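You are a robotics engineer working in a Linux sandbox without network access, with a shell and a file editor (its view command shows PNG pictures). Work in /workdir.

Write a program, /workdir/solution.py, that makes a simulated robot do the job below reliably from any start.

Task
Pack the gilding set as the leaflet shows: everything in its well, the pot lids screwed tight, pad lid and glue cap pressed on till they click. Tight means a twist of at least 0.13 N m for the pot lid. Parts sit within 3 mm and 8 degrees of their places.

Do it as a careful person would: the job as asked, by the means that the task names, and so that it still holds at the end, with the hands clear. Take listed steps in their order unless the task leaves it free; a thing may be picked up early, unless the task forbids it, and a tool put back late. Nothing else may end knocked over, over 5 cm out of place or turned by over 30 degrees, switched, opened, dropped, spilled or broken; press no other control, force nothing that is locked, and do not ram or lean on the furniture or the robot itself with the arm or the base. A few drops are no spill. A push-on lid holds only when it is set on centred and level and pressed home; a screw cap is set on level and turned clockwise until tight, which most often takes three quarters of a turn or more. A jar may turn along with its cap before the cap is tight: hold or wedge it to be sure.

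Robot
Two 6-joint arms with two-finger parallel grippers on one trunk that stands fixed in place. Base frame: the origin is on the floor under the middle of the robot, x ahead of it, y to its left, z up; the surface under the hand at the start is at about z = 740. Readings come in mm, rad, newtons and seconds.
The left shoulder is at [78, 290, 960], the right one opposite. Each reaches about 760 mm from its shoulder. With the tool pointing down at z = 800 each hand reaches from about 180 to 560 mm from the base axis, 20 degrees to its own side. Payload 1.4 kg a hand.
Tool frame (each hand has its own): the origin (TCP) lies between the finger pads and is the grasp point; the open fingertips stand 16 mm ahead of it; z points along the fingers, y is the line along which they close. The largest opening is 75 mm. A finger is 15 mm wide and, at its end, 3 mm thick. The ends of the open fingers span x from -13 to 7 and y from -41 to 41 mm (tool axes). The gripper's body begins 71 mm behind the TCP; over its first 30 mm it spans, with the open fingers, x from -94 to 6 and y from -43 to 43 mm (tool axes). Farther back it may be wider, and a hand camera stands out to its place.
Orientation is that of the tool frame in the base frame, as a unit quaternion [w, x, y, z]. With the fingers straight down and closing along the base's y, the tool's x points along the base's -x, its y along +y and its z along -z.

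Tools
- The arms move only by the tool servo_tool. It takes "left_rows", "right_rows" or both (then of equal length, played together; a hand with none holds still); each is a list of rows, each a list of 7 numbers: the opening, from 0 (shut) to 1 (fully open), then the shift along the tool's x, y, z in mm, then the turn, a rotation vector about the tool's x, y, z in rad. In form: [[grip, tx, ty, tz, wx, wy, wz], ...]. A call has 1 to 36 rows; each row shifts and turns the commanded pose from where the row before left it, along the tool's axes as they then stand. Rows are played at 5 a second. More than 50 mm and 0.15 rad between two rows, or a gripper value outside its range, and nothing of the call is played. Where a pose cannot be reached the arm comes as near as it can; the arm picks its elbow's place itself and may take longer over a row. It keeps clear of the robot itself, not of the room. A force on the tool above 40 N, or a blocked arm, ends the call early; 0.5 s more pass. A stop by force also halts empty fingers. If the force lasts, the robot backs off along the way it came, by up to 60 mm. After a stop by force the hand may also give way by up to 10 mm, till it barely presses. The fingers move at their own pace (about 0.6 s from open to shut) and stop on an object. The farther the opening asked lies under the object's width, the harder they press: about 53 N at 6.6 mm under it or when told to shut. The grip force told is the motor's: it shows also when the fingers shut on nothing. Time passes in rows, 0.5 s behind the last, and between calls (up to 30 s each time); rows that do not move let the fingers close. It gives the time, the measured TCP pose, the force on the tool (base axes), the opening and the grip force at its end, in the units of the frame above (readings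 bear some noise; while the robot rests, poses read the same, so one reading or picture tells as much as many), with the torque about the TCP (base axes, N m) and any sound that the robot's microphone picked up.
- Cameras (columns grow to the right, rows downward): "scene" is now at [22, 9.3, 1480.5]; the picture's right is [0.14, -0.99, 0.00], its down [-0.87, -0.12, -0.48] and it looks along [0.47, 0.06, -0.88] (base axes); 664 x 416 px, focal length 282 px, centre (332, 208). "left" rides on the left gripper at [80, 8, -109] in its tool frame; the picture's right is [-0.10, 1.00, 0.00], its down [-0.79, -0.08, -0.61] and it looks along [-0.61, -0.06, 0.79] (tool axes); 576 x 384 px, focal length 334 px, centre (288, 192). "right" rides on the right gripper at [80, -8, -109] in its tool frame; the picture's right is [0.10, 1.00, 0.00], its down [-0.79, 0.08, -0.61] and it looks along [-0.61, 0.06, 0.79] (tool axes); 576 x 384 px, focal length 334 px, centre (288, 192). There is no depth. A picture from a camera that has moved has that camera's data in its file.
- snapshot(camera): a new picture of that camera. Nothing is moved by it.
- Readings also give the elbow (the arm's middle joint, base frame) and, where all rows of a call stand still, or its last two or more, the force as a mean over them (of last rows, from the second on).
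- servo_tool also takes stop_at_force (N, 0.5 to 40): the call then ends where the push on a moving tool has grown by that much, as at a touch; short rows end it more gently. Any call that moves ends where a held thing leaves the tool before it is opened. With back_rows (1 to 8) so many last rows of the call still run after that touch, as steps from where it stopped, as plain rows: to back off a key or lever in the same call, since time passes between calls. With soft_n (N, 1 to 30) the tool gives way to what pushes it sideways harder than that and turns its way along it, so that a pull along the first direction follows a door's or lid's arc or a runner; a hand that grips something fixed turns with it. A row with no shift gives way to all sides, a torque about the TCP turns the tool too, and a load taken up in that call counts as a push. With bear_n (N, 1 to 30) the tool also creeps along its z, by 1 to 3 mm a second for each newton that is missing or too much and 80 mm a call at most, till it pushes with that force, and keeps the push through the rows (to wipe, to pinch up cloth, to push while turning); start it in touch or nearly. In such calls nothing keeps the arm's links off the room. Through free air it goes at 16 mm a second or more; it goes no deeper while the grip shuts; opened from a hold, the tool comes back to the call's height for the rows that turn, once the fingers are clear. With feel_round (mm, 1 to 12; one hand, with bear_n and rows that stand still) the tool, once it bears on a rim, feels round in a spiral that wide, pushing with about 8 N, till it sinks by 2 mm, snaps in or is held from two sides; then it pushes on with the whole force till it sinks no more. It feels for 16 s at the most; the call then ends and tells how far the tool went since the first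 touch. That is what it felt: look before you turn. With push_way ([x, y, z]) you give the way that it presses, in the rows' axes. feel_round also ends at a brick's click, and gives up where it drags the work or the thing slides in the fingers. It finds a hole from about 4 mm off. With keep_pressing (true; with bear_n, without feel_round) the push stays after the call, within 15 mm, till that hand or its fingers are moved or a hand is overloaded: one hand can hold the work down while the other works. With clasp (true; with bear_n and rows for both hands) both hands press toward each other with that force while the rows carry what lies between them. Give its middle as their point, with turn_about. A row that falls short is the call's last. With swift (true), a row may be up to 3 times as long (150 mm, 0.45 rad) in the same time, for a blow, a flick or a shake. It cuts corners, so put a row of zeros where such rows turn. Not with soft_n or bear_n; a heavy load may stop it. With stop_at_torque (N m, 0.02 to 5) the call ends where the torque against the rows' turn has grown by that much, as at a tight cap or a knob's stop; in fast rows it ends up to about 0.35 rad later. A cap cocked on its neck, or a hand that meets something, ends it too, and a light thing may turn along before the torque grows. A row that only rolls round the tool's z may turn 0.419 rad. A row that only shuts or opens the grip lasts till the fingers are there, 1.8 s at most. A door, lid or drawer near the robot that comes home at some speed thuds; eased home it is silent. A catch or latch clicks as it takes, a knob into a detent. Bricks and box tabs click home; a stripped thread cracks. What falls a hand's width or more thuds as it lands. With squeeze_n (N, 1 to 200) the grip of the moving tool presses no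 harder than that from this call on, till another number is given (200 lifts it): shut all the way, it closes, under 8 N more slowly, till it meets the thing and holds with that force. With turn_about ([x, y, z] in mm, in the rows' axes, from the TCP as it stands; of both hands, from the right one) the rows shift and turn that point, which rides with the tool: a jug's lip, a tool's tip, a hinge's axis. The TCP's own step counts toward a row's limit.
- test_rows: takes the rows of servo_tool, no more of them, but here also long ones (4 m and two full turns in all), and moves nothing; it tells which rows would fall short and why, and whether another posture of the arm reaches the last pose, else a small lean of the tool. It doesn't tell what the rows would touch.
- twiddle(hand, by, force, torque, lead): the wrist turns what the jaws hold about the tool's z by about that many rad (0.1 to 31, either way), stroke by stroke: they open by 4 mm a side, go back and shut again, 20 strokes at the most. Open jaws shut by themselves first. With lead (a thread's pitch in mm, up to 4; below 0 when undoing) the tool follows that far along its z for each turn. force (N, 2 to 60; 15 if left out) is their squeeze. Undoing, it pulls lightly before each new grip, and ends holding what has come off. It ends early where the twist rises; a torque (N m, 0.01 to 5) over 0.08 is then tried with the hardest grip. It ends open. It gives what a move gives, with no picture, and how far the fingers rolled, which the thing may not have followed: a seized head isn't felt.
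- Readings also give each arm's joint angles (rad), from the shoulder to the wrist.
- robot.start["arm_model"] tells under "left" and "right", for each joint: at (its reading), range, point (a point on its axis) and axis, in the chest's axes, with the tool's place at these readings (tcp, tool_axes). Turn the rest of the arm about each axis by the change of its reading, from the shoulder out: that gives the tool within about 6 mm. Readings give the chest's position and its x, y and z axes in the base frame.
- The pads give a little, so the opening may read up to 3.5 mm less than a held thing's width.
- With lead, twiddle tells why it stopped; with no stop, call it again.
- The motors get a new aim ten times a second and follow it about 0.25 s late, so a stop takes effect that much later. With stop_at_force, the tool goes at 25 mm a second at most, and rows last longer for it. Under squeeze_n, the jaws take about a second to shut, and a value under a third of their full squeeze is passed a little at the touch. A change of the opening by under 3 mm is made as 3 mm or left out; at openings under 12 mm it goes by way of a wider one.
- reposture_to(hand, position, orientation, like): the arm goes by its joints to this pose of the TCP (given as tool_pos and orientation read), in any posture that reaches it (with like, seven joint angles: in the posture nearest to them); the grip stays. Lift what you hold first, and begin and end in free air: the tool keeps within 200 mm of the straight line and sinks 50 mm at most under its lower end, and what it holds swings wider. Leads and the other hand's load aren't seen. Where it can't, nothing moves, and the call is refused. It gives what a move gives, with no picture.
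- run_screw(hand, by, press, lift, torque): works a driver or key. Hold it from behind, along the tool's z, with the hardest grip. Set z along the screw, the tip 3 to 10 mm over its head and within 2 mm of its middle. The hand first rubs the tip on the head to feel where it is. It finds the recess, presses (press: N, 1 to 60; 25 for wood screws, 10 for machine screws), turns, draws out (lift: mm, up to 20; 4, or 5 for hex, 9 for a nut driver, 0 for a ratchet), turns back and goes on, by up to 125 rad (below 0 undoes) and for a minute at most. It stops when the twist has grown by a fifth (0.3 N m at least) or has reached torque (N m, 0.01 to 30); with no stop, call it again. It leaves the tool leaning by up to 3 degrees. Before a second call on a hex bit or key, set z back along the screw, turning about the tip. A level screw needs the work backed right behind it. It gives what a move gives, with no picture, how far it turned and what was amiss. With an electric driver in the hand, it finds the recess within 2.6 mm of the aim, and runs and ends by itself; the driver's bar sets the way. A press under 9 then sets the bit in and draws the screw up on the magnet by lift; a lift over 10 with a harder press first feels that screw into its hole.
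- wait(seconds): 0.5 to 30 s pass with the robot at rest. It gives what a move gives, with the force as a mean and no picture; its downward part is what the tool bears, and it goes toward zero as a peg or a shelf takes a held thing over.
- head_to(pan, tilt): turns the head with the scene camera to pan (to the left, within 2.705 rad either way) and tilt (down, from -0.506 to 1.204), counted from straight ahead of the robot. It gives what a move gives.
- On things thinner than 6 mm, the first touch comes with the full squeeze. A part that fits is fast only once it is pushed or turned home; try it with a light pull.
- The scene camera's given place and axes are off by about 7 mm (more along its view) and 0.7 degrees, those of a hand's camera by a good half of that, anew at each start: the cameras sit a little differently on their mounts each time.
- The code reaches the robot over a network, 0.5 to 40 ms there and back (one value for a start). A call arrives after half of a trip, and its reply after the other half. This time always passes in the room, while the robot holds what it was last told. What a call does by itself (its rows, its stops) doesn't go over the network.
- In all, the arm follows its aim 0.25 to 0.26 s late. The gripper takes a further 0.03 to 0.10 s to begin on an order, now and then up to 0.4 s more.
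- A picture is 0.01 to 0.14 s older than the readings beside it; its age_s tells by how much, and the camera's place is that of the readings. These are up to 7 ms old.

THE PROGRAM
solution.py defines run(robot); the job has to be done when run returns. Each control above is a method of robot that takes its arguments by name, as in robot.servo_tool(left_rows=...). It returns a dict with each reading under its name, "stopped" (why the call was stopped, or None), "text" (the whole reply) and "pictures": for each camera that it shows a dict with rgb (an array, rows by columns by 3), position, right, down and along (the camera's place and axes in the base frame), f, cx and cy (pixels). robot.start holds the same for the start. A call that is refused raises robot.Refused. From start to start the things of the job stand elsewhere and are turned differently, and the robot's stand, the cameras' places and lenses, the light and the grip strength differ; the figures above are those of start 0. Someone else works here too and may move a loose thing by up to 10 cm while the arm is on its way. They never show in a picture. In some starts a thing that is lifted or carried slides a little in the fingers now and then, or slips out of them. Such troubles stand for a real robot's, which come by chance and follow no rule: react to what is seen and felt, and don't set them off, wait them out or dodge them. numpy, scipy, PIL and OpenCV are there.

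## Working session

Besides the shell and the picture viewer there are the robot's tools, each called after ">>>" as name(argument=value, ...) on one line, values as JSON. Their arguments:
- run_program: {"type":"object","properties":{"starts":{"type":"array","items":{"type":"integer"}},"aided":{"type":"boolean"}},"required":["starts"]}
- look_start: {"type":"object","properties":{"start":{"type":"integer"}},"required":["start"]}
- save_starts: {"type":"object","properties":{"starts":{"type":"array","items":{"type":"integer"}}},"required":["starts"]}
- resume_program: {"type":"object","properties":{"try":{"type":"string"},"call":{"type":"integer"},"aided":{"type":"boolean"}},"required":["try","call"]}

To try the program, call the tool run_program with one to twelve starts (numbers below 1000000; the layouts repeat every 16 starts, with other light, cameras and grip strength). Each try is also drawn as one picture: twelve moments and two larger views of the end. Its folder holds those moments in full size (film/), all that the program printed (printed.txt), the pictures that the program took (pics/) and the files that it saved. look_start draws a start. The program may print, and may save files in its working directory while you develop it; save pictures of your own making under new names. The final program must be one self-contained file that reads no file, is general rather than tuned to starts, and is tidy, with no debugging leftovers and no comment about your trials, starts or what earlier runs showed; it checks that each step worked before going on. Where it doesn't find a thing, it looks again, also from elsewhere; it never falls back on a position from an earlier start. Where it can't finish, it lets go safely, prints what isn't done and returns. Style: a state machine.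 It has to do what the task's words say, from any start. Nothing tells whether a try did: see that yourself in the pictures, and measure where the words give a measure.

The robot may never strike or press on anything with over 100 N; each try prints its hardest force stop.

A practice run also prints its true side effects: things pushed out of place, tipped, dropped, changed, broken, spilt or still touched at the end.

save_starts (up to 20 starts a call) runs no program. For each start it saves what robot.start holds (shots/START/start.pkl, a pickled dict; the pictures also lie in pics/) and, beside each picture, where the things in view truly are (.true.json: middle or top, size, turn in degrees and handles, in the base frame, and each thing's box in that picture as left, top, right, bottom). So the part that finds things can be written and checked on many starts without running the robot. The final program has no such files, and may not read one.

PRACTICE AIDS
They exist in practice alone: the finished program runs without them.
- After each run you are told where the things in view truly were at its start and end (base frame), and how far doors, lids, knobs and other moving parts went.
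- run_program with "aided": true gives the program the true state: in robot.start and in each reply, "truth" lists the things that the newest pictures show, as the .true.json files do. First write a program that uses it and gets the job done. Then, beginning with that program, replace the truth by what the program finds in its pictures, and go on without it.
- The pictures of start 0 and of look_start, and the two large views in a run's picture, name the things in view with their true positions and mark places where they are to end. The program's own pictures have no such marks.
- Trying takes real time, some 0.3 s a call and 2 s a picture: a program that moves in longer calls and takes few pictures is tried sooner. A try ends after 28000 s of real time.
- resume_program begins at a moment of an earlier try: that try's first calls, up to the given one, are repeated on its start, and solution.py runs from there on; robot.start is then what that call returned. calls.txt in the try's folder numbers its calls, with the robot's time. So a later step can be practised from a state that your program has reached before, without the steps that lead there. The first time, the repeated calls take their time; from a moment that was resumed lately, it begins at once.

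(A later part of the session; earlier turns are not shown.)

>>> run_program(starts=[64,65,66,67,68,69,70,71,72,74,75,77], aided=true)

```text
start 64: the program ran to its end; ended at 2066 s after 1159 calls; force stops 0; side effects: none; picture: runs/029_start64/film.png
truly, at the start (base frame, mm): magenta flake pot middle [598.0, 124.0, 766.0], turned -96.0 degrees; gold flake pot middle [398.0, 407.0, 766.0], turned 132.0 degrees; blue flake pot middle [422.0, 301.0, 766.0], turned -143.0 degrees; green flake pot middle [308.0, 442.0, 760.0], turned 102.0 degrees; set sponge middle [547.0, -198.0, 763.0], turned -128.0 degrees; set sponge middle [326.0, -236.0, 763.0], turned 66.0 degrees; felt glue pad middle [280.0, -93.0, 757.0], turned -145.0 degrees; new star stamp middle [402.0, -303.0, 772.0], turned 57.0 degrees; new heart stamp middle [474.0, -274.0, 772.0], turned -1.0 degrees; tacky glue dropper middle [320.0, -342.0, 770.0], turned -133.0 degrees; stubby dusting brush middle [362.0, -62.0, 782.0], turned -108.0 degrees; pot lid middle [332.0, 350.0, 756.0], turned -90.0 degrees; pot lid middle [356.0, 74.0, 756.0], turned 113.0 degrees; pot lid middle [357.0, 261.0, 756.0], turned -108.0 degrees; pot lid middle [507.0, 480.0, 745.0], turned -99.0 degrees; glue pad lid middle [447.0, -230.0, 757.0], turned -90.0 degrees
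truly, at the end (base frame, mm): magenta flake pot middle [522.0, 151.0, 771.0], turned 178.0 degrees; gold flake pot middle [522.0, 83.0, 771.0], turned 88.0 degrees; blue flake pot middle [522.0, 16.0, 771.0], turned 178.0 degrees; green flake pot middle [522.0, -52.0, 771.0], turned -2.0 degrees; set sponge middle [447.0, 171.0, 768.0], turned -90.0 degrees; set sponge middle [448.0, 138.0, 768.0], turned -90.0 degrees; felt glue pad middle [446.0, 93.0, 772.0], turned 90.0 degrees; new star stamp middle [447.0, 47.0, 777.0], turned -90.0 degrees; new heart stamp middle [447.0, 8.0, 777.0], turned -90.0 degrees; tacky glue dropper middle [447.0, -33.0, 786.0], turned -70.0 degrees; stubby dusting brush middle [447.0, -73.0, 788.0], turned 179.0 degrees; pot lid middle [522.0, 16.0, 782.0], turned 53.0 degrees; pot lid middle [522.0, 151.0, 782.0], turned 155.0 degrees; pot lid middle [522.0, 83.0, 782.0], turned 145.0 degrees; pot lid middle [522.0, -52.0, 782.0], turned 148.0 degrees; glue pad lid middle [446.0, 93.0, 779.0], turned -89.0 degrees

start 65: the program ran to its end; ended at 1762 s after 1058 calls; force stops 0; side effects: none; picture: runs/029_start65/film.png
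truly, at the start (base frame, mm): magenta flake pot middle [569.0, 249.0, 766.0], turned -127.0 degrees; gold flake pot middle [400.0, 312.0, 766.0], turned -46.0 degrees; blue flake pot middle [464.0, 336.0, 766.0], turned 80.0 degrees; green flake pot middle [376.0, 233.0, 766.0], turned 38.0 degrees; set sponge middle [332.0, -163.0, 763.0], turned -32.0 degrees; set sponge middle [347.0, -265.0, 763.0], turned -90.0 degrees; felt glue pad middle [488.0, -411.0, 749.0], turned -69.0 degrees; new star stamp middle [412.0, -279.0, 772.0], turned -48.0 degrees; new heart stamp middle [515.0, -347.0, 772.0], turned 77.0 degrees; tacky glue dropper middle [643.0, -278.0, 752.0], turned 92.0 degrees; stubby dusting brush middle [632.0, -402.0, 754.0], turned 56.0 degrees; pot lid middle [332.0, 300.0, 756.0], turned -90.0 degrees; pot lid middle [365.0, 110.0, 756.0], turned -123.0 degrees; pot lid middle [287.0, 106.0, 755.0], turned -66.0 degrees; pot lid middle [552.0, 358.0, 756.0], turned 117.0 degrees; glue pad lid middle [487.0, -279.0, 757.0], turned -46.0 degrees
truly, at the end (base frame, mm): gold flake pot middle [522.0, 34.0, 771.0], turned -2.0 degrees; blue flake pot middle [522.0, -34.0, 771.0], turned 89.0 degrees; green flake pot middle [522.0, -102.0, 771.0], turned -92.0 degrees; set sponge middle [447.0, 121.0, 768.0], turned 90.0 degrees; set sponge middle [447.0, 88.0, 768.0], turned -90.0 degrees; felt glue pad middle [447.0, 44.0, 772.0], turned -90.0 degrees; new star stamp middle [447.0, -2.0, 777.0], turned -90.0 degrees; new heart stamp middle [447.0, -42.0, 777.0], turned -90.0 degrees; tacky glue dropper middle [448.0, -82.0, 786.0], turned 80.0 degrees; stubby dusting brush middle [447.0, -123.0, 788.0], turned -119.0 degrees; pot lid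 middle [522.0, -34.0, 782.0], turned 171.0 degrees; pot lid middle [521.0, 102.0, 782.0], turned -96.0 degrees; pot lid middle [522.0, 34.0, 782.0], turned 55.0 degrees; pot lid middle [522.0, -102.0, 782.0], turned 12.0 degrees; glue pad lid middle [447.0, 44.0, 779.0], turned -90.0 degrees; dropper cap middle [448.0, -82.0, 809.0], turned 151.0 degrees

start 66: the program ran to its end; ended at 2716 s after 1456 calls; force stops 0; side effects: kit glue cap on the floor; picture: runs/029_start66/film.png
truly, at the start (base frame, mm): magenta flake pot middle [267.0, 374.0, 755.0], turned -12.0 degrees; gold flake pot middle [426.0, 411.0, 766.0], turned -52.0 degrees; blue flake pot middle [626.0, 421.0, 755.0], turned 94.0 degrees; green flake pot middle [335.0, 179.0, 766.0], turned 8.0 degrees; set sponge middle [264.0, -271.0, 752.0], turned 170.0 degrees; set sponge middle [335.0, -238.0, 763.0], turned 8.0 degrees; felt glue pad middle [631.0, -215.0, 749.0], turned 125.0 degrees; new star stamp middle [394.0, -252.0, 772.0], turned 150.0 degrees; new heart stamp middle [466.0, -240.0, 772.0], turned 59.0 degrees; tacky glue dropper middle [615.0, -22.0, 770.0], turned 146.0 degrees; stubby dusting brush middle [460.0, -326.0, 771.0], turned -121.0 degrees; pot lid middle [345.0, 394.0, 756.0], turned -167.0 degrees; pot lid middle [599.0, 216.0, 756.0], turned 157.0 degrees; pot lid middle [419.0, 309.0, 756.0], turned -69.0 degrees; pot lid middle [410.0, 496.0, 745.0], turned -111.0 degrees; glue pad lid middle [464.0, -170.0, 757.0], turned 158.0 degrees
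truly, at the end (base frame, mm): magenta flake pot middle [522.0, 202.0, 771.0], turned 178.0 degrees; gold flake pot middle [522.0, 134.0, 771.0], turned -2.0 degrees; blue flake pot middle [522.0, 66.0, 771.0], turned -2.0 degrees; green flake pot middle [522.0, -2.0, 771.0], turned 88.0 degrees; set sponge middle [446.0, 189.0, 768.0], turned -90.0 degrees; set sponge middle [447.0, 221.0, 768.0], turned 90.0 degrees; felt glue pad middle [446.0, 144.0, 772.0], turned 0.0 degrees; new star stamp middle [446.0, 98.0, 777.0], turned -90.0 degrees; new heart stamp middle [447.0, 57.0, 777.0], turned -90.0 degrees; tacky glue dropper middle [461.0, 18.0, 782.0], turned 95.0 degrees; stubby dusting brush middle [447.0, -22.0, 788.0], turned -176.0 degrees; pot lid middle [522.0, 66.0, 782.0], turned 104.0 degrees; pot lid middle [522.0, 202.0, 782.0], turned -12.0 degrees; pot lid middle [522.0, 134.0, 782.0], turned -51.0 degrees; pot lid middle [522.0, -2.0, 782.0], turned 26.0 degrees; glue pad lid middle [446.0, 144.0, 779.0], turned -90.0 degrees

start 67: the program ran to its end; ended at 1602 s after 962 calls; force stops 0; side effects: none; picture: runs/029_start67/film.png
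truly, at the start (base frame, mm): magenta flake pot middle [277.0, 407.0, 761.0], turned 110.0 degrees; gold flake pot middle [407.0, 350.0, 766.0], turned -90.0 degrees; blue flake pot middle [562.0, 309.0, 766.0], turned -141.0 degrees; green flake pot middle [301.0, 84.0, 766.0], turned -127.0 degrees; set sponge middle [403.0, -343.0, 758.0], turned -167.0 degrees; set sponge middle [347.0, -215.0, 763.0], turned -90.0 degrees; felt glue pad middle [368.0, 120.0, 760.0], turned 108.0 degrees; new star stamp middle [356.0, -276.0, 772.0], turned -132.0 degrees; new heart stamp middle [473.0, -299.0, 772.0], turned 25.0 degrees; stubby dusting brush middle [290.0, -339.0, 771.0], turned 146.0 degrees; pot lid middle [332.0, 350.0, 756.0], turned -90.0 degrees; pot lid middle [473.0, 278.0, 756.0], turned -147.0 degrees; pot lid middle [383.0, 427.0, 754.0], turned -44.0 degrees; pot lid middle [568.0, 232.0, 756.0], turned 81.0 degrees; glue pad lid middle [454.0, -216.0, 757.0], turned -104.0 degrees; dropper cap middle [295.0, -191.0, 759.0], turned -13.0 degrees
truly, at the end (base frame, mm): magenta flake pot middle [522.0, 152.0, 771.0], turned 179.0 degrees; gold flake pot middle [522.0, 83.0, 771.0], turned -90.0 degrees; blue flake pot middle [522.0, 16.0, 771.0], turned -91.0 degrees; green flake pot middle [522.0, -52.0, 771.0], turned 179.0 degrees; set sponge middle [447.0, 138.0, 768.0], turned -90.0 degrees; set sponge middle [447.0, 172.0, 768.0], turned -90.0 degrees; felt glue pad middle [447.0, 94.0, 772.0], turned 0.0 degrees; new star stamp middle [447.0, 47.0, 777.0], turned -90.0 degrees; new heart stamp middle [447.0, 8.0, 777.0], turned -90.0 degrees; tacky glue dropper middle [448.0, -33.0, 786.0], turned 19.0 degrees; stubby dusting brush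 middle [448.0, -71.0, 788.0], turned 124.0 degrees; pot lid middle [522.0, 16.0, 782.0], turned 80.0 degrees; pot lid middle [522.0, 83.0, 782.0], turned -82.0 degrees; pot lid middle [522.0, -52.0, 782.0], turned 70.0 degrees; pot lid middle [522.0, 152.0, 782.0], turned -150.0 degrees; glue pad lid middle [447.0, 94.0, 779.0], turned -91.0 degrees

start 68: the program ran to its end; ended at 1796 s after 1045 calls; force stops 0; side effects: none; picture: runs/029_start68/film.png
truly, at the start (base frame, mm): magenta flake pot middle [244.0, 346.0, 766.0], turned -84.0 degrees; gold flake pot middle [357.0, 400.0, 766.0], turned -90.0 degrees; blue flake pot middle [419.0, 450.0, 766.0], turned 32.0 degrees; green flake pot middle [212.0, 166.0, 758.0], turned 164.0 degrees; set sponge middle [523.0, -94.0, 763.0], turned -73.0 degrees; set sponge middle [297.0, -165.0, 763.0], turned -90.0 degrees; felt glue pad middle [308.0, 137.0, 760.0], turned 164.0 degrees; new star stamp middle [312.0, -255.0, 772.0], turned -21.0 degrees; new heart stamp middle [431.0, -213.0, 772.0], turned -17.0 degrees; tacky glue dropper middle [584.0, -216.0, 770.0], turned 162.0 degrees; stubby dusting brush middle [443.0, -316.0, 771.0], turned 112.0 degrees; pot lid middle [282.0, 400.0, 756.0], turned -90.0 degrees; pot lid middle [269.0, 259.0, 756.0], turned 101.0 degrees; pot lid middle [682.0, 406.0, 745.0], turned 159.0 degrees; pot lid middle [314.0, 485.0, 752.0], turned -39.0 degrees; glue pad lid middle [454.0, -161.0, 757.0], turned 77.0 degrees
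truly, at the end (base frame, mm): magenta flake pot middle [471.0, 203.0, 771.0], turned -92.0 degrees; gold flake pot middle [472.0, 135.0, 771.0], turned 177.0 degrees; blue flake pot middle [472.0, 67.0, 771.0], turned -2.0 degrees; green flake pot middle [472.0, -1.0, 771.0], turned 178.0 degrees; set sponge middle [396.0, 223.0, 768.0], turned 90.0 degrees; set sponge middle [397.0, 189.0, 768.0], turned 90.0 degrees; felt glue pad middle [396.0, 144.0, 772.0], turned 0.0 degrees; new star stamp middle [397.0, 98.0, 777.0], turned -90.0 degrees; new heart stamp middle [396.0, 59.0, 777.0], turned -90.0 degrees; tacky glue dropper middle [397.0, 18.0, 786.0], turned 136.0 degrees; stubby dusting brush middle [398.0, -22.0, 788.0], turned 11.0 degrees; pot lid middle [472.0, 135.0, 782.0], turned 30.0 degrees; pot lid middle [471.0, 203.0, 782.0], turned -17.0 degrees; pot lid middle [472.0, 67.0, 782.0], turned -24.0 degrees; pot lid middle [472.0, -1.0, 782.0], turned 61.0 degrees; dropper cap middle [397.0, 18.0, 809.0], turned 135.0 degrees

start 69: the program ran to its end; ended at 1697 s after 1079 calls; force stops 1, the hardest at 42 N; side effects: none; picture: runs/029_start69/film.png
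truly, at the start (base frame, mm): magenta flake pot middle [329.0, 452.0, 762.0], turned 41.0 degrees; gold flake pot middle [457.0, 400.0, 766.0], turned -90.0 degrees; green flake pot middle [362.0, 241.0, 766.0], turned -120.0 degrees; set sponge middle [650.0, -64.0, 763.0], turned 20.0 degrees; set sponge middle [397.0, -165.0, 763.0], turned -90.0 degrees; felt glue pad middle [687.0, -159.0, 749.0], turned -18.0 degrees; new star stamp middle [420.0, -222.0, 772.0], turned -63.0 degrees; new heart stamp middle [555.0, -168.0, 772.0], turned -86.0 degrees; tacky glue dropper middle [639.0, 118.0, 781.0], turned 106.0 degrees; stubby dusting brush middle [368.0, -296.0, 771.0], turned 78.0 degrees; pot lid middle [448.0, 456.0, 756.0], turned 148.0 degrees; pot lid middle [337.0, 88.0, 755.0], turned -49.0 degrees; pot lid middle [328.0, 170.0, 752.0], turned 1.0 degrees; pot lid middle [537.0, 461.0, 756.0], turned -118.0 degrees; glue pad lid middle [505.0, -214.0, 757.0], turned 101.0 degrees; dropper cap middle [423.0, -79.0, 759.0], turned 109.0 degrees
truly, at the end (base frame, mm): magenta flake pot middle [571.0, 202.0, 771.0], turned -91.0 degrees; gold flake pot middle [571.0, 134.0, 771.0], turned -91.0 degrees; blue flake pot middle [572.0, 66.0, 771.0], turned 178.0 degrees; green flake pot middle [571.0, -2.0, 771.0], turned -92.0 degrees; set sponge middle [497.0, 222.0, 768.0], turned 90.0 degrees; set sponge middle [496.0, 188.0, 768.0], turned -90.0 degrees; felt glue pad middle [497.0, 145.0, 775.0], turned -90.0 degrees; new star stamp middle [420.0, -222.0, 772.0], turned -63.0 degrees; new heart stamp middle [555.0, -168.0, 772.0], turned -86.0 degrees; tacky glue dropper middle [639.0, 118.0, 781.0], turned 106.0 degrees; stubby dusting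 brush middle [368.0, -296.0, 771.0], turned 78.0 degrees; pot lid middle [571.0, -2.0, 782.0], turned 57.0 degrees; pot lid middle [571.0, 134.0, 782.0], turned -3.0 degrees; pot lid middle [571.0, 202.0, 782.0], turned 152.0 degrees; pot lid middle [572.0, 66.0, 782.0], turned 149.0 degrees; glue pad lid middle [497.0, 144.0, 782.0], turned 0.0 degrees

start 70: the program ran to its end; ended at 2063 s after 1253 calls; force stops 0; side effects: none; picture: runs/029_start70/film.png
truly, at the start (base frame, mm): magenta flake pot middle [222.0, 298.0, 760.0], turned -176.0 degrees; gold flake pot middle [359.0, 441.0, 766.0], turned -70.0 degrees; blue flake pot middle [456.0, 490.0, 761.0], turned 145.0 degrees; green flake pot middle [297.0, 102.0, 766.0], turned 175.0 degrees; set sponge middle [280.0, -322.0, 752.0], turned 118.0 degrees; set sponge middle [337.0, -176.0, 763.0], turned -114.0 degrees; felt glue pad middle [534.0, -101.0, 760.0], turned 86.0 degrees; new star stamp middle [329.0, -247.0, 772.0], turned 109.0 degrees; new heart stamp middle [447.0, -255.0, 772.0], turned -58.0 degrees; tacky glue dropper middle [535.0, 159.0, 781.0], turned -77.0 degrees; stubby dusting brush middle [467.0, -332.0, 771.0], turned -116.0 degrees; pot lid middle [282.0, 400.0, 756.0], turned -90.0 degrees; pot lid middle [418.0, 372.0, 756.0], turned -161.0 degrees; pot lid middle [222.0, 389.0, 745.0], turned -97.0 degrees; pot lid middle [556.0, 325.0, 755.0], turned 43.0 degrees; glue pad lid middle [457.0, -192.0, 757.0], turned -123.0 degrees
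truly, at the end (base frame, mm): magenta flake pot middle [472.0, 202.0, 771.0], turned -92.0 degrees; gold flake pot middle [472.0, 134.0, 771.0], turned 178.0 degrees; blue flake pot middle [472.0, 66.0, 771.0], turned -2.0 degrees; green flake pot middle [472.0, -2.0, 771.0], turned -92.0 degrees; set sponge middle [397.0, 188.0, 768.0], turned -90.0 degrees; set sponge middle [398.0, 221.0, 768.0], turned -90.0 degrees; felt glue pad middle [396.0, 143.0, 772.0], turned 90.0 degrees; new star stamp middle [397.0, 97.0, 777.0], turned -90.0 degrees; new heart stamp middle [397.0, 57.0, 777.0], turned -90.0 degrees; tacky glue dropper middle [397.0, 17.0, 786.0], turned 92.0 degrees; stubby dusting brush middle [396.0, -23.0, 788.0], turned -141.0 degrees; pot lid middle [472.0, 66.0, 782.0], turned -89.0 degrees; pot lid middle [472.0, 134.0, 782.0], turned 4.0 degrees; pot lid middle [472.0, -2.0, 782.0], turned -117.0 degrees; pot lid middle [472.0, 202.0, 782.0], turned -143.0 degrees; glue pad lid middle [396.0, 143.0, 779.0], turned -1.0 degrees

start 71: the program ran to its end; ended at 701 s after 442 calls; force stops 40, the hardest at 66 N; side effects: none; picture: runs/029_start71/film.png
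truly, at the start (base frame, mm): magenta flake pot middle [455.0, 492.0, 760.0], turned -80.0 degrees; gold flake pot middle [457.0, 400.0, 766.0], turned -90.0 degrees; set sponge middle [529.0, -319.0, 752.0], turned -145.0 degrees; set sponge middle [397.0, -165.0, 763.0], turned -90.0 degrees; felt glue pad middle [357.0, 0.0, 760.0], turned -7.0 degrees; new star stamp middle [426.0, -253.0, 772.0], turned 148.0 degrees; new heart stamp middle [497.0, -235.0, 772.0], turned -90.0 degrees; tacky glue dropper middle [675.0, -109.0, 770.0], turned 177.0 degrees; stubby dusting brush middle [439.0, -81.0, 782.0], turned -1.0 degrees; pot lid middle [395.0, 419.0, 756.0], turned 108.0 degrees; pot lid middle [331.0, 92.0, 752.0], turned 129.0 degrees; pot lid middle [648.0, 194.0, 756.0], turned -73.0 degrees; pot lid middle [358.0, 211.0, 756.0], turned -129.0 degrees; glue pad lid middle [547.0, -185.0, 757.0], turned -3.0 degrees; dropper cap middle [669.0, -33.0, 748.0], turned 170.0 degrees; gilding set project board middle [497.0, 100.0, 748.0], turned -90.0 degrees
truly, at the end (base frame, mm): magenta flake pot middle [572.0, 203.0, 771.0], turned -180.0 degrees; gold flake pot middle [572.0, 135.0, 771.0], turned -90.0 degrees; blue flake pot middle [572.0, 67.0, 771.0], turned 180.0 degrees; green flake pot middle [572.0, -1.0, 771.0], turned 90.0 degrees; set sponge middle [529.0, -319.0, 752.0], turned -145.0 degrees; set sponge middle [397.0, -165.0, 763.0], turned -90.0 degrees; felt glue pad middle [357.0, 0.0, 760.0], turned -7.0 degrees; new star stamp middle [426.0, -253.0, 772.0], turned 148.0 degrees; new heart stamp middle [497.0, -235.0, 772.0], turned -90.0 degrees; tacky glue dropper middle [675.0, -109.0, 770.0], turned 177.0 degrees;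 stubby dusting brush middle [439.0, -81.0, 782.0], turned -1.0 degrees; pot lid middle [395.0, 419.0, 756.0], turned 108.0 degrees; pot lid middle [331.0, 92.0, 752.0], turned 129.0 degrees; pot lid middle [572.0, 203.0, 782.0], turned 142.0 degrees; pot lid middle [572.0, 135.0, 785.0], turned -68.0 degrees; glue pad lid middle [547.0, -185.0, 757.0], turned -3.0 degrees

start 72: the program ran to its end; ended at 1559 s after 904 calls; force stops 0; side effects: none; picture: runs/029_start72/film.png
truly, at the start (base frame, mm): magenta flake pot middle [302.0, 140.0, 766.0], turned -59.0 degrees; gold flake pot middle [337.0, 467.0, 766.0], turned 173.0 degrees; blue flake pot middle [519.0, 544.0, 755.0], turned 5.0 degrees; green flake pot middle [263.0, 317.0, 766.0], turned -4.0 degrees; set sponge middle [302.0, -247.0, 752.0], turned 86.0 degrees; set sponge middle [339.0, -170.0, 763.0], turned 178.0 degrees; felt glue pad middle [549.0, -206.0, 760.0], turned 44.0 degrees; new star stamp middle [297.0, -185.0, 772.0], turned -90.0 degrees; new heart stamp middle [397.0, -185.0, 772.0], turned -90.0 degrees; tacky glue dropper middle [293.0, 16.0, 781.0], turned 152.0 degrees; stubby dusting brush middle [411.0, -246.0, 771.0], turned -41.0 degrees; pot lid middle [280.0, 502.0, 756.0], turned -92.0 degrees; pot lid middle [290.0, 400.0, 756.0], turned 50.0 degrees; pot lid middle [428.0, 490.0, 756.0], turned 170.0 degrees; pot lid middle [575.0, 450.0, 745.0], turned -98.0 degrees; glue pad lid middle [425.0, -113.0, 757.0], turned 34.0 degrees
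truly, at the end (base frame, mm): magenta flake pot middle [472.0, 252.0, 771.0], turned -92.0 degrees; gold flake pot middle [471.0, 184.0, 771.0], turned 89.0 degrees; blue flake pot middle [472.0, 116.0, 771.0], turned 178.0 degrees; green flake pot middle [471.0, 48.0, 771.0], turned 178.0 degrees; set sponge middle [397.0, 238.0, 768.0], turned -90.0 degrees; set sponge middle [397.0, 271.0, 768.0], turned -90.0 degrees; felt glue pad middle [397.0, 193.0, 772.0], turned 180.0 degrees; new star stamp middle [396.0, 148.0, 777.0], turned -91.0 degrees; new heart stamp middle [397.0, 108.0, 777.0], turned -90.0 degrees; tacky glue dropper middle [397.0, 67.0, 786.0], turned 124.0 degrees; stubby dusting brush middle [396.0, 29.0, 788.0], turned -59.0 degrees; pot lid middle [471.0, 48.0, 782.0], turned -133.0 degrees; pot lid middle [471.0, 184.0, 782.0], turned -128.0 degrees; pot lid middle [472.0, 116.0, 782.0], turned 57.0 degrees; pot lid middle [472.0, 252.0, 782.0], turned 64.0 degrees; glue pad lid middle [397.0, 193.0, 779.0], turned 0.0 degrees

start 74: the program ran to its end; ended at 964 s after 592 calls; force stops 15, the hardest at 52 N; side effects: none; picture: runs/029_start74/film.png
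truly, at the start (base frame, mm): magenta flake pot middle [337.0, 497.0, 755.0], turned -57.0 degrees; gold flake pot middle [454.0, 449.0, 766.0], turned -111.0 degrees; blue flake pot middle [590.0, 294.0, 766.0], turned 81.0 degrees; green flake pot middle [547.0, 453.0, 766.0], turned 123.0 degrees; set sponge middle [321.0, -19.0, 752.0], turned 33.0 degrees; set sponge middle [420.0, -174.0, 763.0], turned -177.0 degrees; felt glue pad middle [538.0, -82.0, 760.0], turned -114.0 degrees; new star stamp middle [425.0, -242.0, 772.0], turned 158.0 degrees; new heart stamp middle [525.0, -256.0, 772.0], turned -38.0 degrees; tacky glue dropper middle [698.0, -172.0, 752.0], turned -90.0 degrees; stubby dusting brush middle [454.0, -313.0, 771.0], turned 48.0 degrees; pot lid middle [382.0, 400.0, 756.0], turned -90.0 degrees; pot lid middle [417.0, 158.0, 756.0], turned -76.0 degrees; pot lid middle [678.0, 357.0, 745.0], turned -19.0 degrees; dropper cap middle [555.0, -313.0, 748.0], turned 10.0 degrees; gilding set project board middle [497.0, 100.0, 748.0], turned -90.0 degrees
truly, at the end (base frame, mm): magenta flake pot middle [572.0, 202.0, 771.0], turned -3.0 degrees; gold flake pot middle [572.0, 134.0, 771.0], turned -92.0 degrees; blue flake pot middle [572.0, 66.0, 771.0], turned 87.0 degrees; green flake pot middle [572.0, -1.0, 771.0], turned 91.0 degrees; set sponge middle [321.0, -19.0, 752.0], turned 33.0 degrees; set sponge middle [420.0, -174.0, 763.0], turned -177.0 degrees; felt glue pad middle [538.0, -82.0, 760.0], turned -114.0 degrees; new star stamp middle [425.0, -242.0, 772.0], turned 158.0 degrees; new heart stamp middle [525.0, -256.0, 772.0], turned -38.0 degrees; tacky glue dropper middle [698.0, -172.0, 752.0], turned -90.0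 degrees; stubby dusting brush middle [454.0, -313.0, 771.0], turned 48.0 degrees; pot lid middle [572.0, 66.0, 782.0], turned 75.0 degrees; pot lid middle [572.0, 202.0, 782.0], turned -119.0 degrees; pot lid middle [572.0, 134.0, 782.0], turned 160.0 degrees; pot lid middle [572.0, -1.0, 785.0], turned 168.0 degrees; glue pad lid middle [497.0, -180.0, 757.0], turned -90.0 degrees

start 75: the program ran to its end; ended at 1956 s after 1139 calls; force stops 0; side effects: none; picture: runs/029_start75/film.png
truly, at the start (base frame, mm): magenta flake pot middle [407.0, 496.0, 755.0], turned -110.0 degrees; gold flake pot middle [371.0, 360.0, 766.0], turned -162.0 degrees; blue flake pot middle [493.0, 303.0, 766.0], turned -27.0 degrees; green flake pot middle [551.0, 435.0, 766.0], turned 178.0 degrees; set sponge middle [279.0, 71.0, 763.0], turned 156.0 degrees; set sponge middle [290.0, -217.0, 763.0], turned -8.0 degrees; felt glue pad middle [413.0, -325.0, 749.0], turned -78.0 degrees; new star stamp middle [357.0, -234.0, 772.0], turned -20.0 degrees; new heart stamp middle [404.0, -252.0, 772.0], turned -146.0 degrees; tacky glue dropper middle [541.0, 141.0, 781.0], turned -77.0 degrees; stubby dusting brush middle [346.0, -151.0, 782.0], turned -48.0 degrees; pot lid middle [340.0, 433.0, 756.0], turned -37.0 degrees; pot lid middle [493.0, 457.0, 756.0], turned 125.0 degrees; pot lid middle [265.0, 195.0, 756.0], turned -137.0 degrees; pot lid middle [207.0, 345.0, 745.0], turned 71.0 degrees; glue pad lid middle [445.0, -179.0, 757.0], turned 115.0 degrees
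truly, at the end (base frame, mm): magenta flake pot middle [472.0, 201.0, 771.0], turned 88.0 degrees; gold flake pot middle [472.0, 133.0, 771.0], turned 88.0 degrees; blue flake pot middle [472.0, 66.0, 771.0], turned -93.0 degrees; green flake pot middle [472.0, -2.0, 771.0], turned 178.0 degrees; set sponge middle [397.0, 222.0, 768.0], turned 90.0 degrees; set sponge middle [397.0, 187.0, 768.0], turned 90.0 degrees; felt glue pad middle [397.0, 143.0, 772.0], turned 0.0 degrees; new star stamp middle [396.0, 97.0, 777.0], turned -91.0 degrees; new heart stamp middle [397.0, 58.0, 777.0], turned -90.0 degrees; tacky glue dropper middle [396.0, 17.0, 786.0], turned -93.0 degrees; stubby dusting brush middle [396.0, -23.0, 788.0], turned 124.0 degrees; pot lid middle [472.0, -2.0, 782.0], turned 10.0 degrees; pot lid middle [472.0, 133.0, 782.0], turned -122.0 degrees; pot lid middle [472.0, 201.0, 782.0], turned 99.0 degrees; pot lid middle [472.0, 66.0, 782.0], turned -174.0 degrees; glue pad lid middle [397.0, 143.0, 779.0], turned 90.0 degrees

start 77: the program ran to its end; ended at 1695 s after 977 calls; force stops 0; side effects: none; picture: runs/029_start77/film.png
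truly, at the start (base frame, mm): magenta flake pot middle [508.0, 391.0, 760.0], turned 95.0 degrees; gold flake pot middle [457.0, 300.0, 766.0], turned -90.0 degrees; blue flake pot middle [427.0, 394.0, 760.0], turned -55.0 degrees; green flake pot middle [324.0, 77.0, 761.0], turned 120.0 degrees; set sponge middle [349.0, -317.0, 763.0], turned -92.0 degrees; set sponge middle [462.0, -272.0, 763.0], turned 116.0 degrees; felt glue pad middle [390.0, -165.0, 760.0], turned 6.0 degrees; new star stamp middle [414.0, -350.0, 772.0], turned 25.0 degrees; new heart stamp middle [531.0, -357.0, 772.0], turned -146.0 degrees; tacky glue dropper middle [318.0, -129.0, 770.0], turned -154.0 degrees; stubby dusting brush middle [554.0, -182.0, 782.0], turned -114.0 degrees; pot lid middle [386.0, 270.0, 756.0], turned 56.0 degrees; pot lid middle [489.0, 236.0, 756.0], turned -94.0 degrees; pot lid middle [651.0, 114.0, 756.0], turned -161.0 degrees; pot lid middle [620.0, 269.0, 756.0], turned -143.0 degrees; glue pad lid middle [548.0, -274.0, 757.0], turned -26.0 degrees
truly, at the end (base frame, mm): magenta flake pot middle [572.0, 102.0, 771.0], turned -2.0 degrees; gold flake pot middle [572.0, 34.0, 771.0], turned -2.0 degrees; blue flake pot middle [572.0, -34.0, 771.0], turned -92.0 degrees; green flake pot middle [572.0, -102.0, 771.0], turned 0.0 degrees; set sponge middle [497.0, 87.0, 768.0], turned 90.0 degrees; set sponge middle [497.0, 122.0, 768.0], turned -90.0 degrees; felt glue pad middle [496.0, 44.0, 772.0], turned 0.0 degrees; new star stamp middle [497.0, -2.0, 777.0], turned -90.0 degrees; new heart stamp middle [497.0, -42.0, 777.0], turned -90.0 degrees; tacky glue dropper middle [496.0, -82.0, 786.0], turned 74.0 degrees; stubby dusting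 brush middle [497.0, -123.0, 788.0], turned -103.0 degrees; pot lid middle [572.0, -102.0, 782.0], turned 167.0 degrees; pot lid middle [572.0, 34.0, 782.0], turned 144.0 degrees; pot lid middle [572.0, 102.0, 782.0], turned 60.0 degrees; pot lid middle [572.0, -34.0, 782.0], turned 152.0 degrees; glue pad lid middle [496.0, 44.0, 779.0], turned -89.0 degrees
```

```bash
cd /workdir/runs; for s in 64 65 66 67 68 69 70 71 72 74 75 77; do echo "== $s"; grep -E '^!!' 029_start$s/log.txt | cut -c1-170 | uniq -c | head -20; done
```

```text
== 64
      5 !! star into its well: no way to grip it
      1 !! INSERT: the heart does not go in
== 65
      1 !! blue pot into its well: it is not where it was
      1 !! dropper into its well: it is not between the fingers
== 66
      1 !! pad lid onto the pad: no click
      1 !! COVER: the cap does not go on
      1 !! RECOVER: stopped in row 6 (right hand): the arm was blocked (hand on something outside); the commanded pose is now the measured one
      5 !! cap onto the dropper: no way to grip it
      1 !! GIVING UP
      1 !! Not done: cap onto the dropper
== 67
      1 !! pad lid onto the pad: no click
== 68
      3 !! green pot into its well: it is not between the fingers
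== 69
      2 !! pad lid onto the pad: no click
      1 !! PRESS: stopped in row 4 (left hand): the force on the tool passed its limit at 42 N (the readings are from after the stop); the commanded pose is now the measured one
      5 !! pad lid onto the pad: no click
      1 !! GIVING UP
      1 !! Not done: pad lid onto the pad
      1 !! Not done: star into its well
      1 !! Not done: heart into its well
      1 !! Not done: brush into its well
      1 !! Not done: dropper into its well
      1 !! Not done: cap onto the dropper
== 70
      1 !! cap onto the dropper: it does not sit in its place
      1 !! COVER: the cap does not go on
      6 !! cap onto the dropper: no click
      1 !! GIVING UP
      1 !! Not done: cap onto the dropper
== 71
      1 !! SCREW: stopped in row 3 (left hand): the force on the tool passed its limit at 40 N (the readings are from after the stop); the commanded pose is now the measured one
      1 !! RECOVER: stopped in row 5 (left hand): the force on the tool passed its limit at 40 N (the readings are from after the stop); the commanded pose is now the measured on
      1 !! RECOVER: stopped in row 4 (left hand): the force on the tool passed its limit at 42 N (the readings are from after the stop); the commanded pose is now the measured on
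      1 !! RECOVER: stopped in row 5 (left hand): the force on the tool passed its limit at 42 N (the readings are from after the stop); the commanded pose is now the measured on
      1 !! RECOVER: stopped in row 3 (left hand): the force on the tool passed its limit at 40 N (the readings are from after the stop); the commanded pose is now the measured on
      1 !! RECOVER: stopped in row 5 (left hand): the force on the tool passed its limit at 40 N (the readings are from after the stop); the commanded pose is now the measured on
      3 !! RECOVER: stopped in row 4 (left hand): the force on the tool passed its limit at 40 N (the readings are from after the stop); the commanded pose is now the measured on
      1 !! RECOVER: stopped in row 5 (left hand): the force on the tool passed its limit at 45 N (the readings are from after the stop); the commanded pose is now the measured on
      1 !! RECOVER: stopped in row 4 (left hand): the force on the tool passed its limit at 40 N (the readings are from after the stop); the commanded pose is now the measured on
      1 !! RECOVER: stopped in row 3 (left hand): the force on the tool passed its limit at 40 N (the readings are from after the stop); the commanded pose is now the measured on
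      1 !! RECOVER: stopped in row 5 (left hand): the force on the tool passed its limit at 40 N (the readings are from after the stop); the commanded pose is now the measured on
      3 !! RECOVER: stopped in row 3 (left hand): the force on the tool passed its limit at 40 N (the readings are from after the stop); the commanded pose is now the measured on
      3 !! RECOVER: stopped in row 5 (left hand): the force on the tool passed its limit at 40 N (the readings are from after the stop); the commanded pose is now the measured on
      1 !! RECOVER: stopped in row 4 (left hand): the force on the tool passed its limit at 66 N (the readings are from after the stop); the commanded pose is now the measured on
      1 !! RECOVER: stopped in row 4 (left hand): the force on the tool passed its limit at 40 N (the readings are from after the stop); the commanded pose is now the measured on
      1 !! RECOVER: stopped in row 3 (left hand): the force on the tool passed its limit at 40 N (the readings are from after the stop); the commanded pose is now the measured on
      2 !! RECOVER: stopped in row 4 (left hand): the force on the tool passed its limit at 40 N (the readings are from after the stop); the commanded pose is now the measured on
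      1 !! RECOVER: stopped in row 3 (left hand): the force on the tool passed its limit at 40 N (the readings are from after the stop); the commanded pose is now the measured on
      1 !! RECOVER: stopped in row 5 (left hand): the force on the tool passed its limit at 50 N (the readings are from after the stop); the commanded pose is now the measured on
      2 !! RECOVER: stopped in row 5 (left hand): the force on the tool passed its limit at 40 N (the readings are from after the stop); the commanded pose is now the measured on
== 72
== 74
      1 !! CALIBRATE: no clear way
      1 !! lid onto the magenta pot: it is not where it was
      1 !! SCREW: stopped in row 3 (right hand): the arm was blocked (hand on something outside); the commanded pose is now the measured one
      1 !! RECOVER: stopped in row 4 (right hand): the force on the tool passed its limit at 40 N (the readings are from after the stop); the commanded pose is now the measured o
      1 !! RECOVER: stopped in row 3 (right hand): the force on the tool passed its limit at 40 N (the readings are from after the stop); the commanded pose is now the measured o
      2 !! RECOVER: stopped in row 4 (right hand): the force on the tool passed its limit at 40 N (the readings are from after the stop); the commanded pose is now the measured o
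      2 !! RECOVER: stopped in row 3 (right hand): the force on the tool passed its limit at 40 N (the readings are from after the stop); the commanded pose is now the measured o
      1 !! RECOVER: stopped in row 5 (right hand): the force on the tool passed its limit at 40 N (the readings are from after the stop); the commanded pose is now the measured o
      1 !! RECOVER: stopped in row 4 (right hand): the force on the tool passed its limit at 40 N (the readings are from after the stop); the commanded pose is now the measured o
      1 !! RECOVER: stopped in row 5 (right hand): the force on the tool passed its limit at 40 N (the readings are from after the stop); the commanded pose is now the measured o
      1 !! RECOVER: stopped in row 3 (right hand): the force on the tool passed its limit at 40 N (the readings are from after the stop); the commanded pose is now the measured o
      1 !! RECOVER: stopped in row 4 (right hand): the force on the tool passed its limit at 52 N (the readings are from after the stop); the commanded pose is now the measured o
      1 !! RECOVER: stopped in row 3 (right hand): the force on the tool passed its limit at 40 N (the readings are from after the stop); the commanded pose is now the measured o
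      1 !! RECOVER: stopped in row 5 (right hand): the force on the tool passed its limit at 40 N (the readings are from after the stop); the commanded pose is now the measured o
      1 !! GIVING UP
      1 !! FINISH: no clear way
      1 !! Not done: lid onto the green pot
      1 !! Not done: pad into its well
      2 !! Not done: sponge into its well
      1 !! Not done: pad lid onto the pad
== 75
      1 !! SCREW: stopped in row 5 (left hand): the held thing left the tool; the commanded pose is now the measured one
      1 !! pad lid onto the pad: no click
      1 !! INSERT: the dropper does not go in
      1 !! COVER: stopped in row 21 (right hand): the held thing left the tool; the commanded pose is now the measured one
== 77
      3 !! brush into its well: it is not where it was
```

```bash
cd /workdir/runs; L=029_start71/log.txt; n=$(grep -n '!! SCREW' $L | head -1 | cut -d: -f1); sed -n "$((n-32)),$((n+14))p" $L | cut -c1-330
```

```text
     turn [264] 3 err [ 0.5  1.1 -0.6 -0.1  0.2  0.3] F [-6.7  2.1  1.2] T [ 0.08 -0.07  0.09] w 36.4
     turn [265] 3 err [ 0.8  0.5 -0.5  0.1  0.2  0.1] F [ 1.8 -0.8  3. ] T [ 0.07 -0.02  0.06] w 36.4
     turn [266] 3 err [-0.  -0.  -0.6 -0.2  0.4  1.3] F [-3.1  0.7  2.1] T [ 0.02 -0.05  0.19] w 36.4
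     turn [267] 1 err [ 0.3 -0.1  0.7 -0.1 -0.1  0. ] F [-5.4  0.1  0.1] T [ 0.03 -0.04  0.11] w 36.4
     turn [274] 3 err [ 2.3  1.7 -0.3  0.1 -0.3  4.7] F [-3.1  0.4  0.5] T [ 0.02 -0.03  0.65] w 36.8
     turn [275] 1 err [ 0.4  0.3  0.6  0.2 -0.1  1.4] F [-3.8  1.  -0.1] T [-0.09  0.01  0.24] w 36.8
     turn [283] 3 err [ 3.6  2.4 -0.9 -0.5 -0.4  3.1] F [12.2 -3.3  2.4] T [0.04 0.1  0.43] w 36.4
     turn [284] 1 err [ 0.8  2.3  0.8  0.1 -0.2  0.7] F [14.3 -3.7  0.8] T [0.1  0.12 0.06] w 36.4
CHECK [286] t484 real617 lid onto the magenta pot
   sits lid v287 drift [-11.    0.6  -3.7   0.   -0.   -0.1] True [r0.86 e9.8 [-0.2 -0.2  0. ] 0] [r0.72 e7.5 [ 0.1 -0.2  1.4] 6] [r0.48 e4.1 [0.4 0.1 4. ] 3] [r0.30 e1.9 [-0.9 -1.  11.7] 13] est-true [0.1 0.5 0. ] tilt 0/0 yaw -60/139
CHOOSE [287] t484 real618 lid onto the magenta pot
INSPECT [287] t484 real618 lid onto the gold pot
   again lid v289 unplaced drift [0. 0. 0. 0. 0. 0.] r0.78 moved 22 est-true [-18.7   4.8 -10.4] tilt 1/0 yaw 2/-129
   again lid v292 unplaced drift [0. 0. 0. 0. 0. 0.] r1.00 moved 21 est-true [-0.8  0.9  0.5] tilt 1/0 yaw -5/-129
   plan left final True w 38/53 pitch 20 z 20 to [562.2 145.6 776.5] margins 5.9 5.1
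PICK [292] t496 real627 lid onto the gold pot
   keep lid v294 drift [-0.2 -2.1  0.5 -0.1 -0.2  0. ] True r0.98 est-true [-0.7  0.1  0.5] tilt 0/0 yaw -7/-129
   keep lid v298 drift [-0.2 -0.1  0.8 -0.2  0.   0.1] True r0.95 est-true [-1.   0.8  0.4] tilt 0/0 yaw -7/-129
   gripped 36.8 off plan [-0.5  0.  -0.6 -0.  -0.1 -0.1]
   watch lid v304 drift [ 0.1 -0.3  0.1 -0.3 -0.1  0.1] s0.87 n84 moved [-0.3 -0.  -0.1 -0.1 -0.1  0. ] est-true [-0.7  0.6  0.2] tilt 0/0 yaw -7/-129
COVER [304] t508 real640 lid onto the gold pot
   watch lid v306 drift [-1.5 -0.   0.6 -0.2 -0.1  0.3] s0.73 n70 moved [ 0.1 -0.   0.  -0.   0.1  0. ] est-true [-0.7  0.5  1.4] tilt 1/1 yaw 60/-66
   watch lid v308 drift [-1.3 -0.4  0.7 -0.2 -0.2  0.3] s0.70 n67 moved [ 0.   0.   0.  -0.   0.1  0. ] est-true [-0.5  0.7  0.6] tilt 0/0 yaw 60/-67
   watch lid v310 drift [-1.4 -0.3  0.9 -0.  -0.3  0.2] s0.64 n61 moved [ 0.  -0.   0.  -0.   0.1  0. ] est-true [-0.3 -0.1  1. ] tilt 0/0 yaw 60/-67
     push [311] [-0.  -0.  -0.3] err [ 1.5 -1.3  9.8 -0.  -0.5 -0.1] F [-0.7  0.6  3.4] T [ 0.02  0.12 -0.01] w 36.5
     push [312] [-0.  -0.  -0.7] err [ 1.5 -2.7  9.3 -0.  -0.5 -0.4] F [ 5.5 -0.6  4.6] T [ 0.    0.2  -0.03] w 36.5
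     push [313] [-0.  -0.  -0.7] err [ 1.6 -1.9  9.1 -0.2 -0.6 -0.2] F [-10.2   3.1   1.3] T [-0.06 -0.02  0.  ] w 36.5
     push [314] [-0.  -0.  -0.7] err [-1.  -1.   3.7  0.4  0.1 -0.1] F [0.7 0.3 0.9] T [ 0.01  0.03 -0.03] w 36.5
     push [315] [-0.  -0.  -2.5] err [-1.5 -1.4  2.4  0.3  0.4 -0.3] F [-11.2   3.2   4. ] T [ 0.   -0.09 -0.04] w 36.5
     push [316] [-0.  -0.  -0.4] err [-0.7 -1.3  4.1  0.4  0.2 -0.4] F [ 6.5 -3.   3.4] T [0.02 0.05 0.03] w 36.5
SCREW [318] t534 real698 lid onto the gold pot
  [324 542.9] servo_tool {} STOP: stopped in row 3 (left hand): the force on the tool passed its limit at 40 N (the readings are from after the stop); the commanded pose is now the measured one | stops so far: 1, the hardest at 40 N / stopped in row 3 (left hand): the force on the tool passed its limit at 40 N (the readings are 
!! SCREW: stopped in row 3 (left hand): the force on the tool passed its limit at 40 N (the readings are from after the stop); the commanded pose is now the measured one
RECOVER [324] t543 real708 lid onto the gold pot
  [325 544.6] servo_tool {} STOP: None | stops so far: 1, the hardest at 40 N
  [326 545.7] servo_tool {'squeeze_n': 200} STOP: None | stops so far: 1, the hardest at 40 N
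  [327 547.2] servo_tool {} STOP: stopped in row 5 (left hand): the force on the tool passed its limit at 40 N (the readings are from after the stop); the commanded pose is now the measured one | stops so far: 2, the hardest at 40 N / stopped in row 5 (left hand): the force on the tool passed its limit at 40 N (the readings are 
!! RECOVER: stopped in row 5 (left hand): the force on the tool passed its limit at 40 N (the readings are from after the stop); the commanded pose is now the measured one
RECOVER [327] t547 real715 lid onto the gold pot
  [328 549.0] servo_tool {} STOP: None | stops so far: 2, the hardest at 40 N
  [329 549.9] servo_tool {'squeeze_n': 200} STOP: None | stops so far: 2, the hardest at 40 N
  [330 551.1] servo_tool {} STOP: stopped in row 4 (left hand): the force on the tool passed its limit at 42 N (the readings are from after the stop); the commanded pose is now the measured one | stops so far: 3, the hardest at 42 N / stopped in row 4 (left hand): the force on the tool passed its limit at 42 N (the readings are 
!! RECOVER: stopped in row 4 (left hand): the force on the tool passed its limit at 42 N (the readings are from after the stop); the commanded pose is now the measured one
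RECOVER [330] t551 real718 lid onto the gold pot
  [331 552.8] servo_tool {} STOP: None | stops so far: 3, the hardest at 42 N
  [332 553.8] servo_tool {'squeeze_n': 200} STOP: None | stops so far: 3, the hardest at 42 N
  [333 555.1] servo_tool {} STOP: stopped in row 5 (left hand): the force on the tool passed its limit at 42 N (the readings are from after the stop); the commanded pose is now the measured one | stops so far: 4, the hardest at 42 N / stopped in row 5 (left hand): the force on the tool passed its limit at 42 N (the readings are 
```

```bash
cd /workdir/runs; L=029_start74/log.txt; head -12 $L | cut -c1-300; n=$(grep -n '!! SCREW' $L | head -1 | cut -d: -f1); sed -n "$((n-16)),$((n+10))p" $L | cut -c1-330
```

```text
FIND_ROOM [0] t0 real0 
room True [525.63  97.04 768.  ]
CALIBRATE [4] t6 real5 
!! CALIBRATE: no clear way
RECOVER [18] t31 real25 
FIND_ROOM [22] t36 real28 
room True [525.6   97.02 768.  ]
CALIBRATE [25] t43 real34 
SURVEY [80] t174 real138 
   adopted [('gold pot', 1.33), ('brush', 1.15), ('magenta pot', 1.15), ('star', 1.13), ('sponge', 1.08), ('heart', 1.06), ('green pot', 1.01), ('lid', 1.01), ('sponge', 0.99), ('dropper', 0.99), ('pad', 0.98), ('lid', 0.98), ('blue pot', 0.97), ('pad lid', 0.96), ('cap', 0.95), ('lid', 0.93), ('lid
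   adopted [] missing []
   adopted [] missing []
     push [523] [-0.  -0.  -0.7] err [ 0.2  0.4  8.4 -0.2  0.2  0. ] F [ 2.9 -0.6  0.1] T [ 0.   -0.03  0.03] w 36.4
     push [524] [-0.  -0.  -0.7] err [ 1.8  2.  10.   0.2 -0.   0.3] F [ 5.9 -2.7 -1.4] T [ 0.01  0.02 -0.01] w 36.4
     push [525] [-0.  -0.  -0.7] err [ 1.6  1.7  9.2  0.2 -0.1  0.1] F [-3.2  1.   1.1] T [ 0.01 -0.06 -0.05] w 36.4
     push [526] [-0.  -0.  -0.7] err [1.2 3.2 9.5 0.3 0.2 0.3] F [ 2.  -1.  -0.1] T [ 0.02 -0.02 -0.03] w 36.4
     push [527] [-0.  -0.  -2.5] err [1.6 2.8 8.6 0.3 0.2 0.3] F [ 1.6 -0.3  3.7] T [ 0.06  0.06 -0.02] w 36.4
     push [528] [0. 0. 0.] err [-0.1  3.2 16.3  0.4  0.8  0.4] F [ 1.   0.1 -1.7] T [ 0.01 -0.03 -0.02] w 36.4
   watch lid v529 drift [ 0.2 -0.3 -1.3  0.2  0.1  0.3] s0.37 n34 moved [ 0.   0.  -0.  -0.   0.4  0.1] est-true [ 0.7 -2.2 -0.2] tilt 1/0 yaw 90/169
   watch lid v530 drift [ 0.2 -0.2 -1.2  0.2  0.1  0.3] s0.39 n36 moved [ 0.   0.   0.  -0.  -0.   0.1] est-true [ 0.7 -2.1 -0.2] tilt 1/0 yaw 90/169
   watch lid v532 drift [ 0.4 -0.4 -1.   0.2  0.   0.3] s0.42 n38 moved [ 0.  -0.1  0.   0.   0.   0. ] est-true [ 0.5 -1.7 -0.3] tilt 1/0 yaw 90/169
   watch lid v534 drift [ 0.7 -0.4 -0.6  0.2 -0.   0.4] s0.41 n38 moved [ 0.  -0.   0.   0.   0.1 -0. ] est-true [ 1.  -1.3  0.3] tilt 0/1 yaw 90/169
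     push [539] [-0.  -0.  -0.3] err [-0.4  0.2  8.5  0.1 -0.2 -0.1] F [-0.1  0.8  0.3] T [0.01 0.04 0.02] w 36.4
     push [540] [-0.  -0.  -0.7] err [-1.  -0.2  3.5  0.2 -0.  -0.4] F [-2.4  0.7  1. ] T [-0.01  0.   -0.01] w 36.4
     push [541] [-0.  -0.  -2.5] err [-0.5  0.5  2.6  0.2 -0.1 -0.4] F [ 0.4 -1.   3.5] T [0.06 0.02 0.05] w 36.4
     push [542] [-0.  -0.  -0.4] err [ 0.6  0.5  2.9 -0.2 -0.4 -0.7] F [-10.3   3.4   2. ] T [ 0.01 -0.02  0.11] w 36.4
SCREW [544] t896 real1203 lid onto the green pot
  [548 909.4] servo_tool {} STOP: stopped in row 3 (right hand): the arm was blocked (hand on something outside); the commanded pose is now the measured one | stops so far: 1 / stopped in row 3 (right hand): the arm was blocked (hand on something outside); the commanded pose is now the measured one
!! SCREW: stopped in row 3 (right hand): the arm was blocked (hand on something outside); the commanded pose is now the measured one
RECOVER [548] t909 real1214 lid onto the green pot
  [549 910.9] servo_tool {} STOP: None | stops so far: 1
  [550 912.1] servo_tool {'squeeze_n': 200} STOP: None | stops so far: 1
  [551 913.2] servo_tool {} STOP: stopped in row 4 (right hand): the force on the tool passed its limit at 40 N (the readings are from after the stop); the commanded pose is now the measured one | stops so far: 2, the hardest at 40 N / stopped in row 4 (right hand): the force on the tool passed its limit at 40 N (the readings ar
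!! RECOVER: stopped in row 4 (right hand): the force on the tool passed its limit at 40 N (the readings are from after the stop); the commanded pose is now the measured one
RECOVER [551] t913 real1218 lid onto the green pot
  [552 914.7] servo_tool {} STOP: None | stops so far: 2, the hardest at 40 N
  [553 915.9] servo_tool {'squeeze_n': 200} STOP: None | stops so far: 2, the hardest at 40 N
  [554 916.9] servo_tool {} STOP: stopped in row 3 (right hand): the force on the tool passed its limit at 40 N (the readings are from after the stop); the commanded pose is now the measured one | stops so far: 3, the hardest at 40 N / stopped in row 3 (right hand): the force on the tool passed its limit at 40 N (the readings ar
!! RECOVER: stopped in row 3 (right hand): the force on the tool passed its limit at 40 N (the readings are from after the stop); the commanded pose is now the measured one
```

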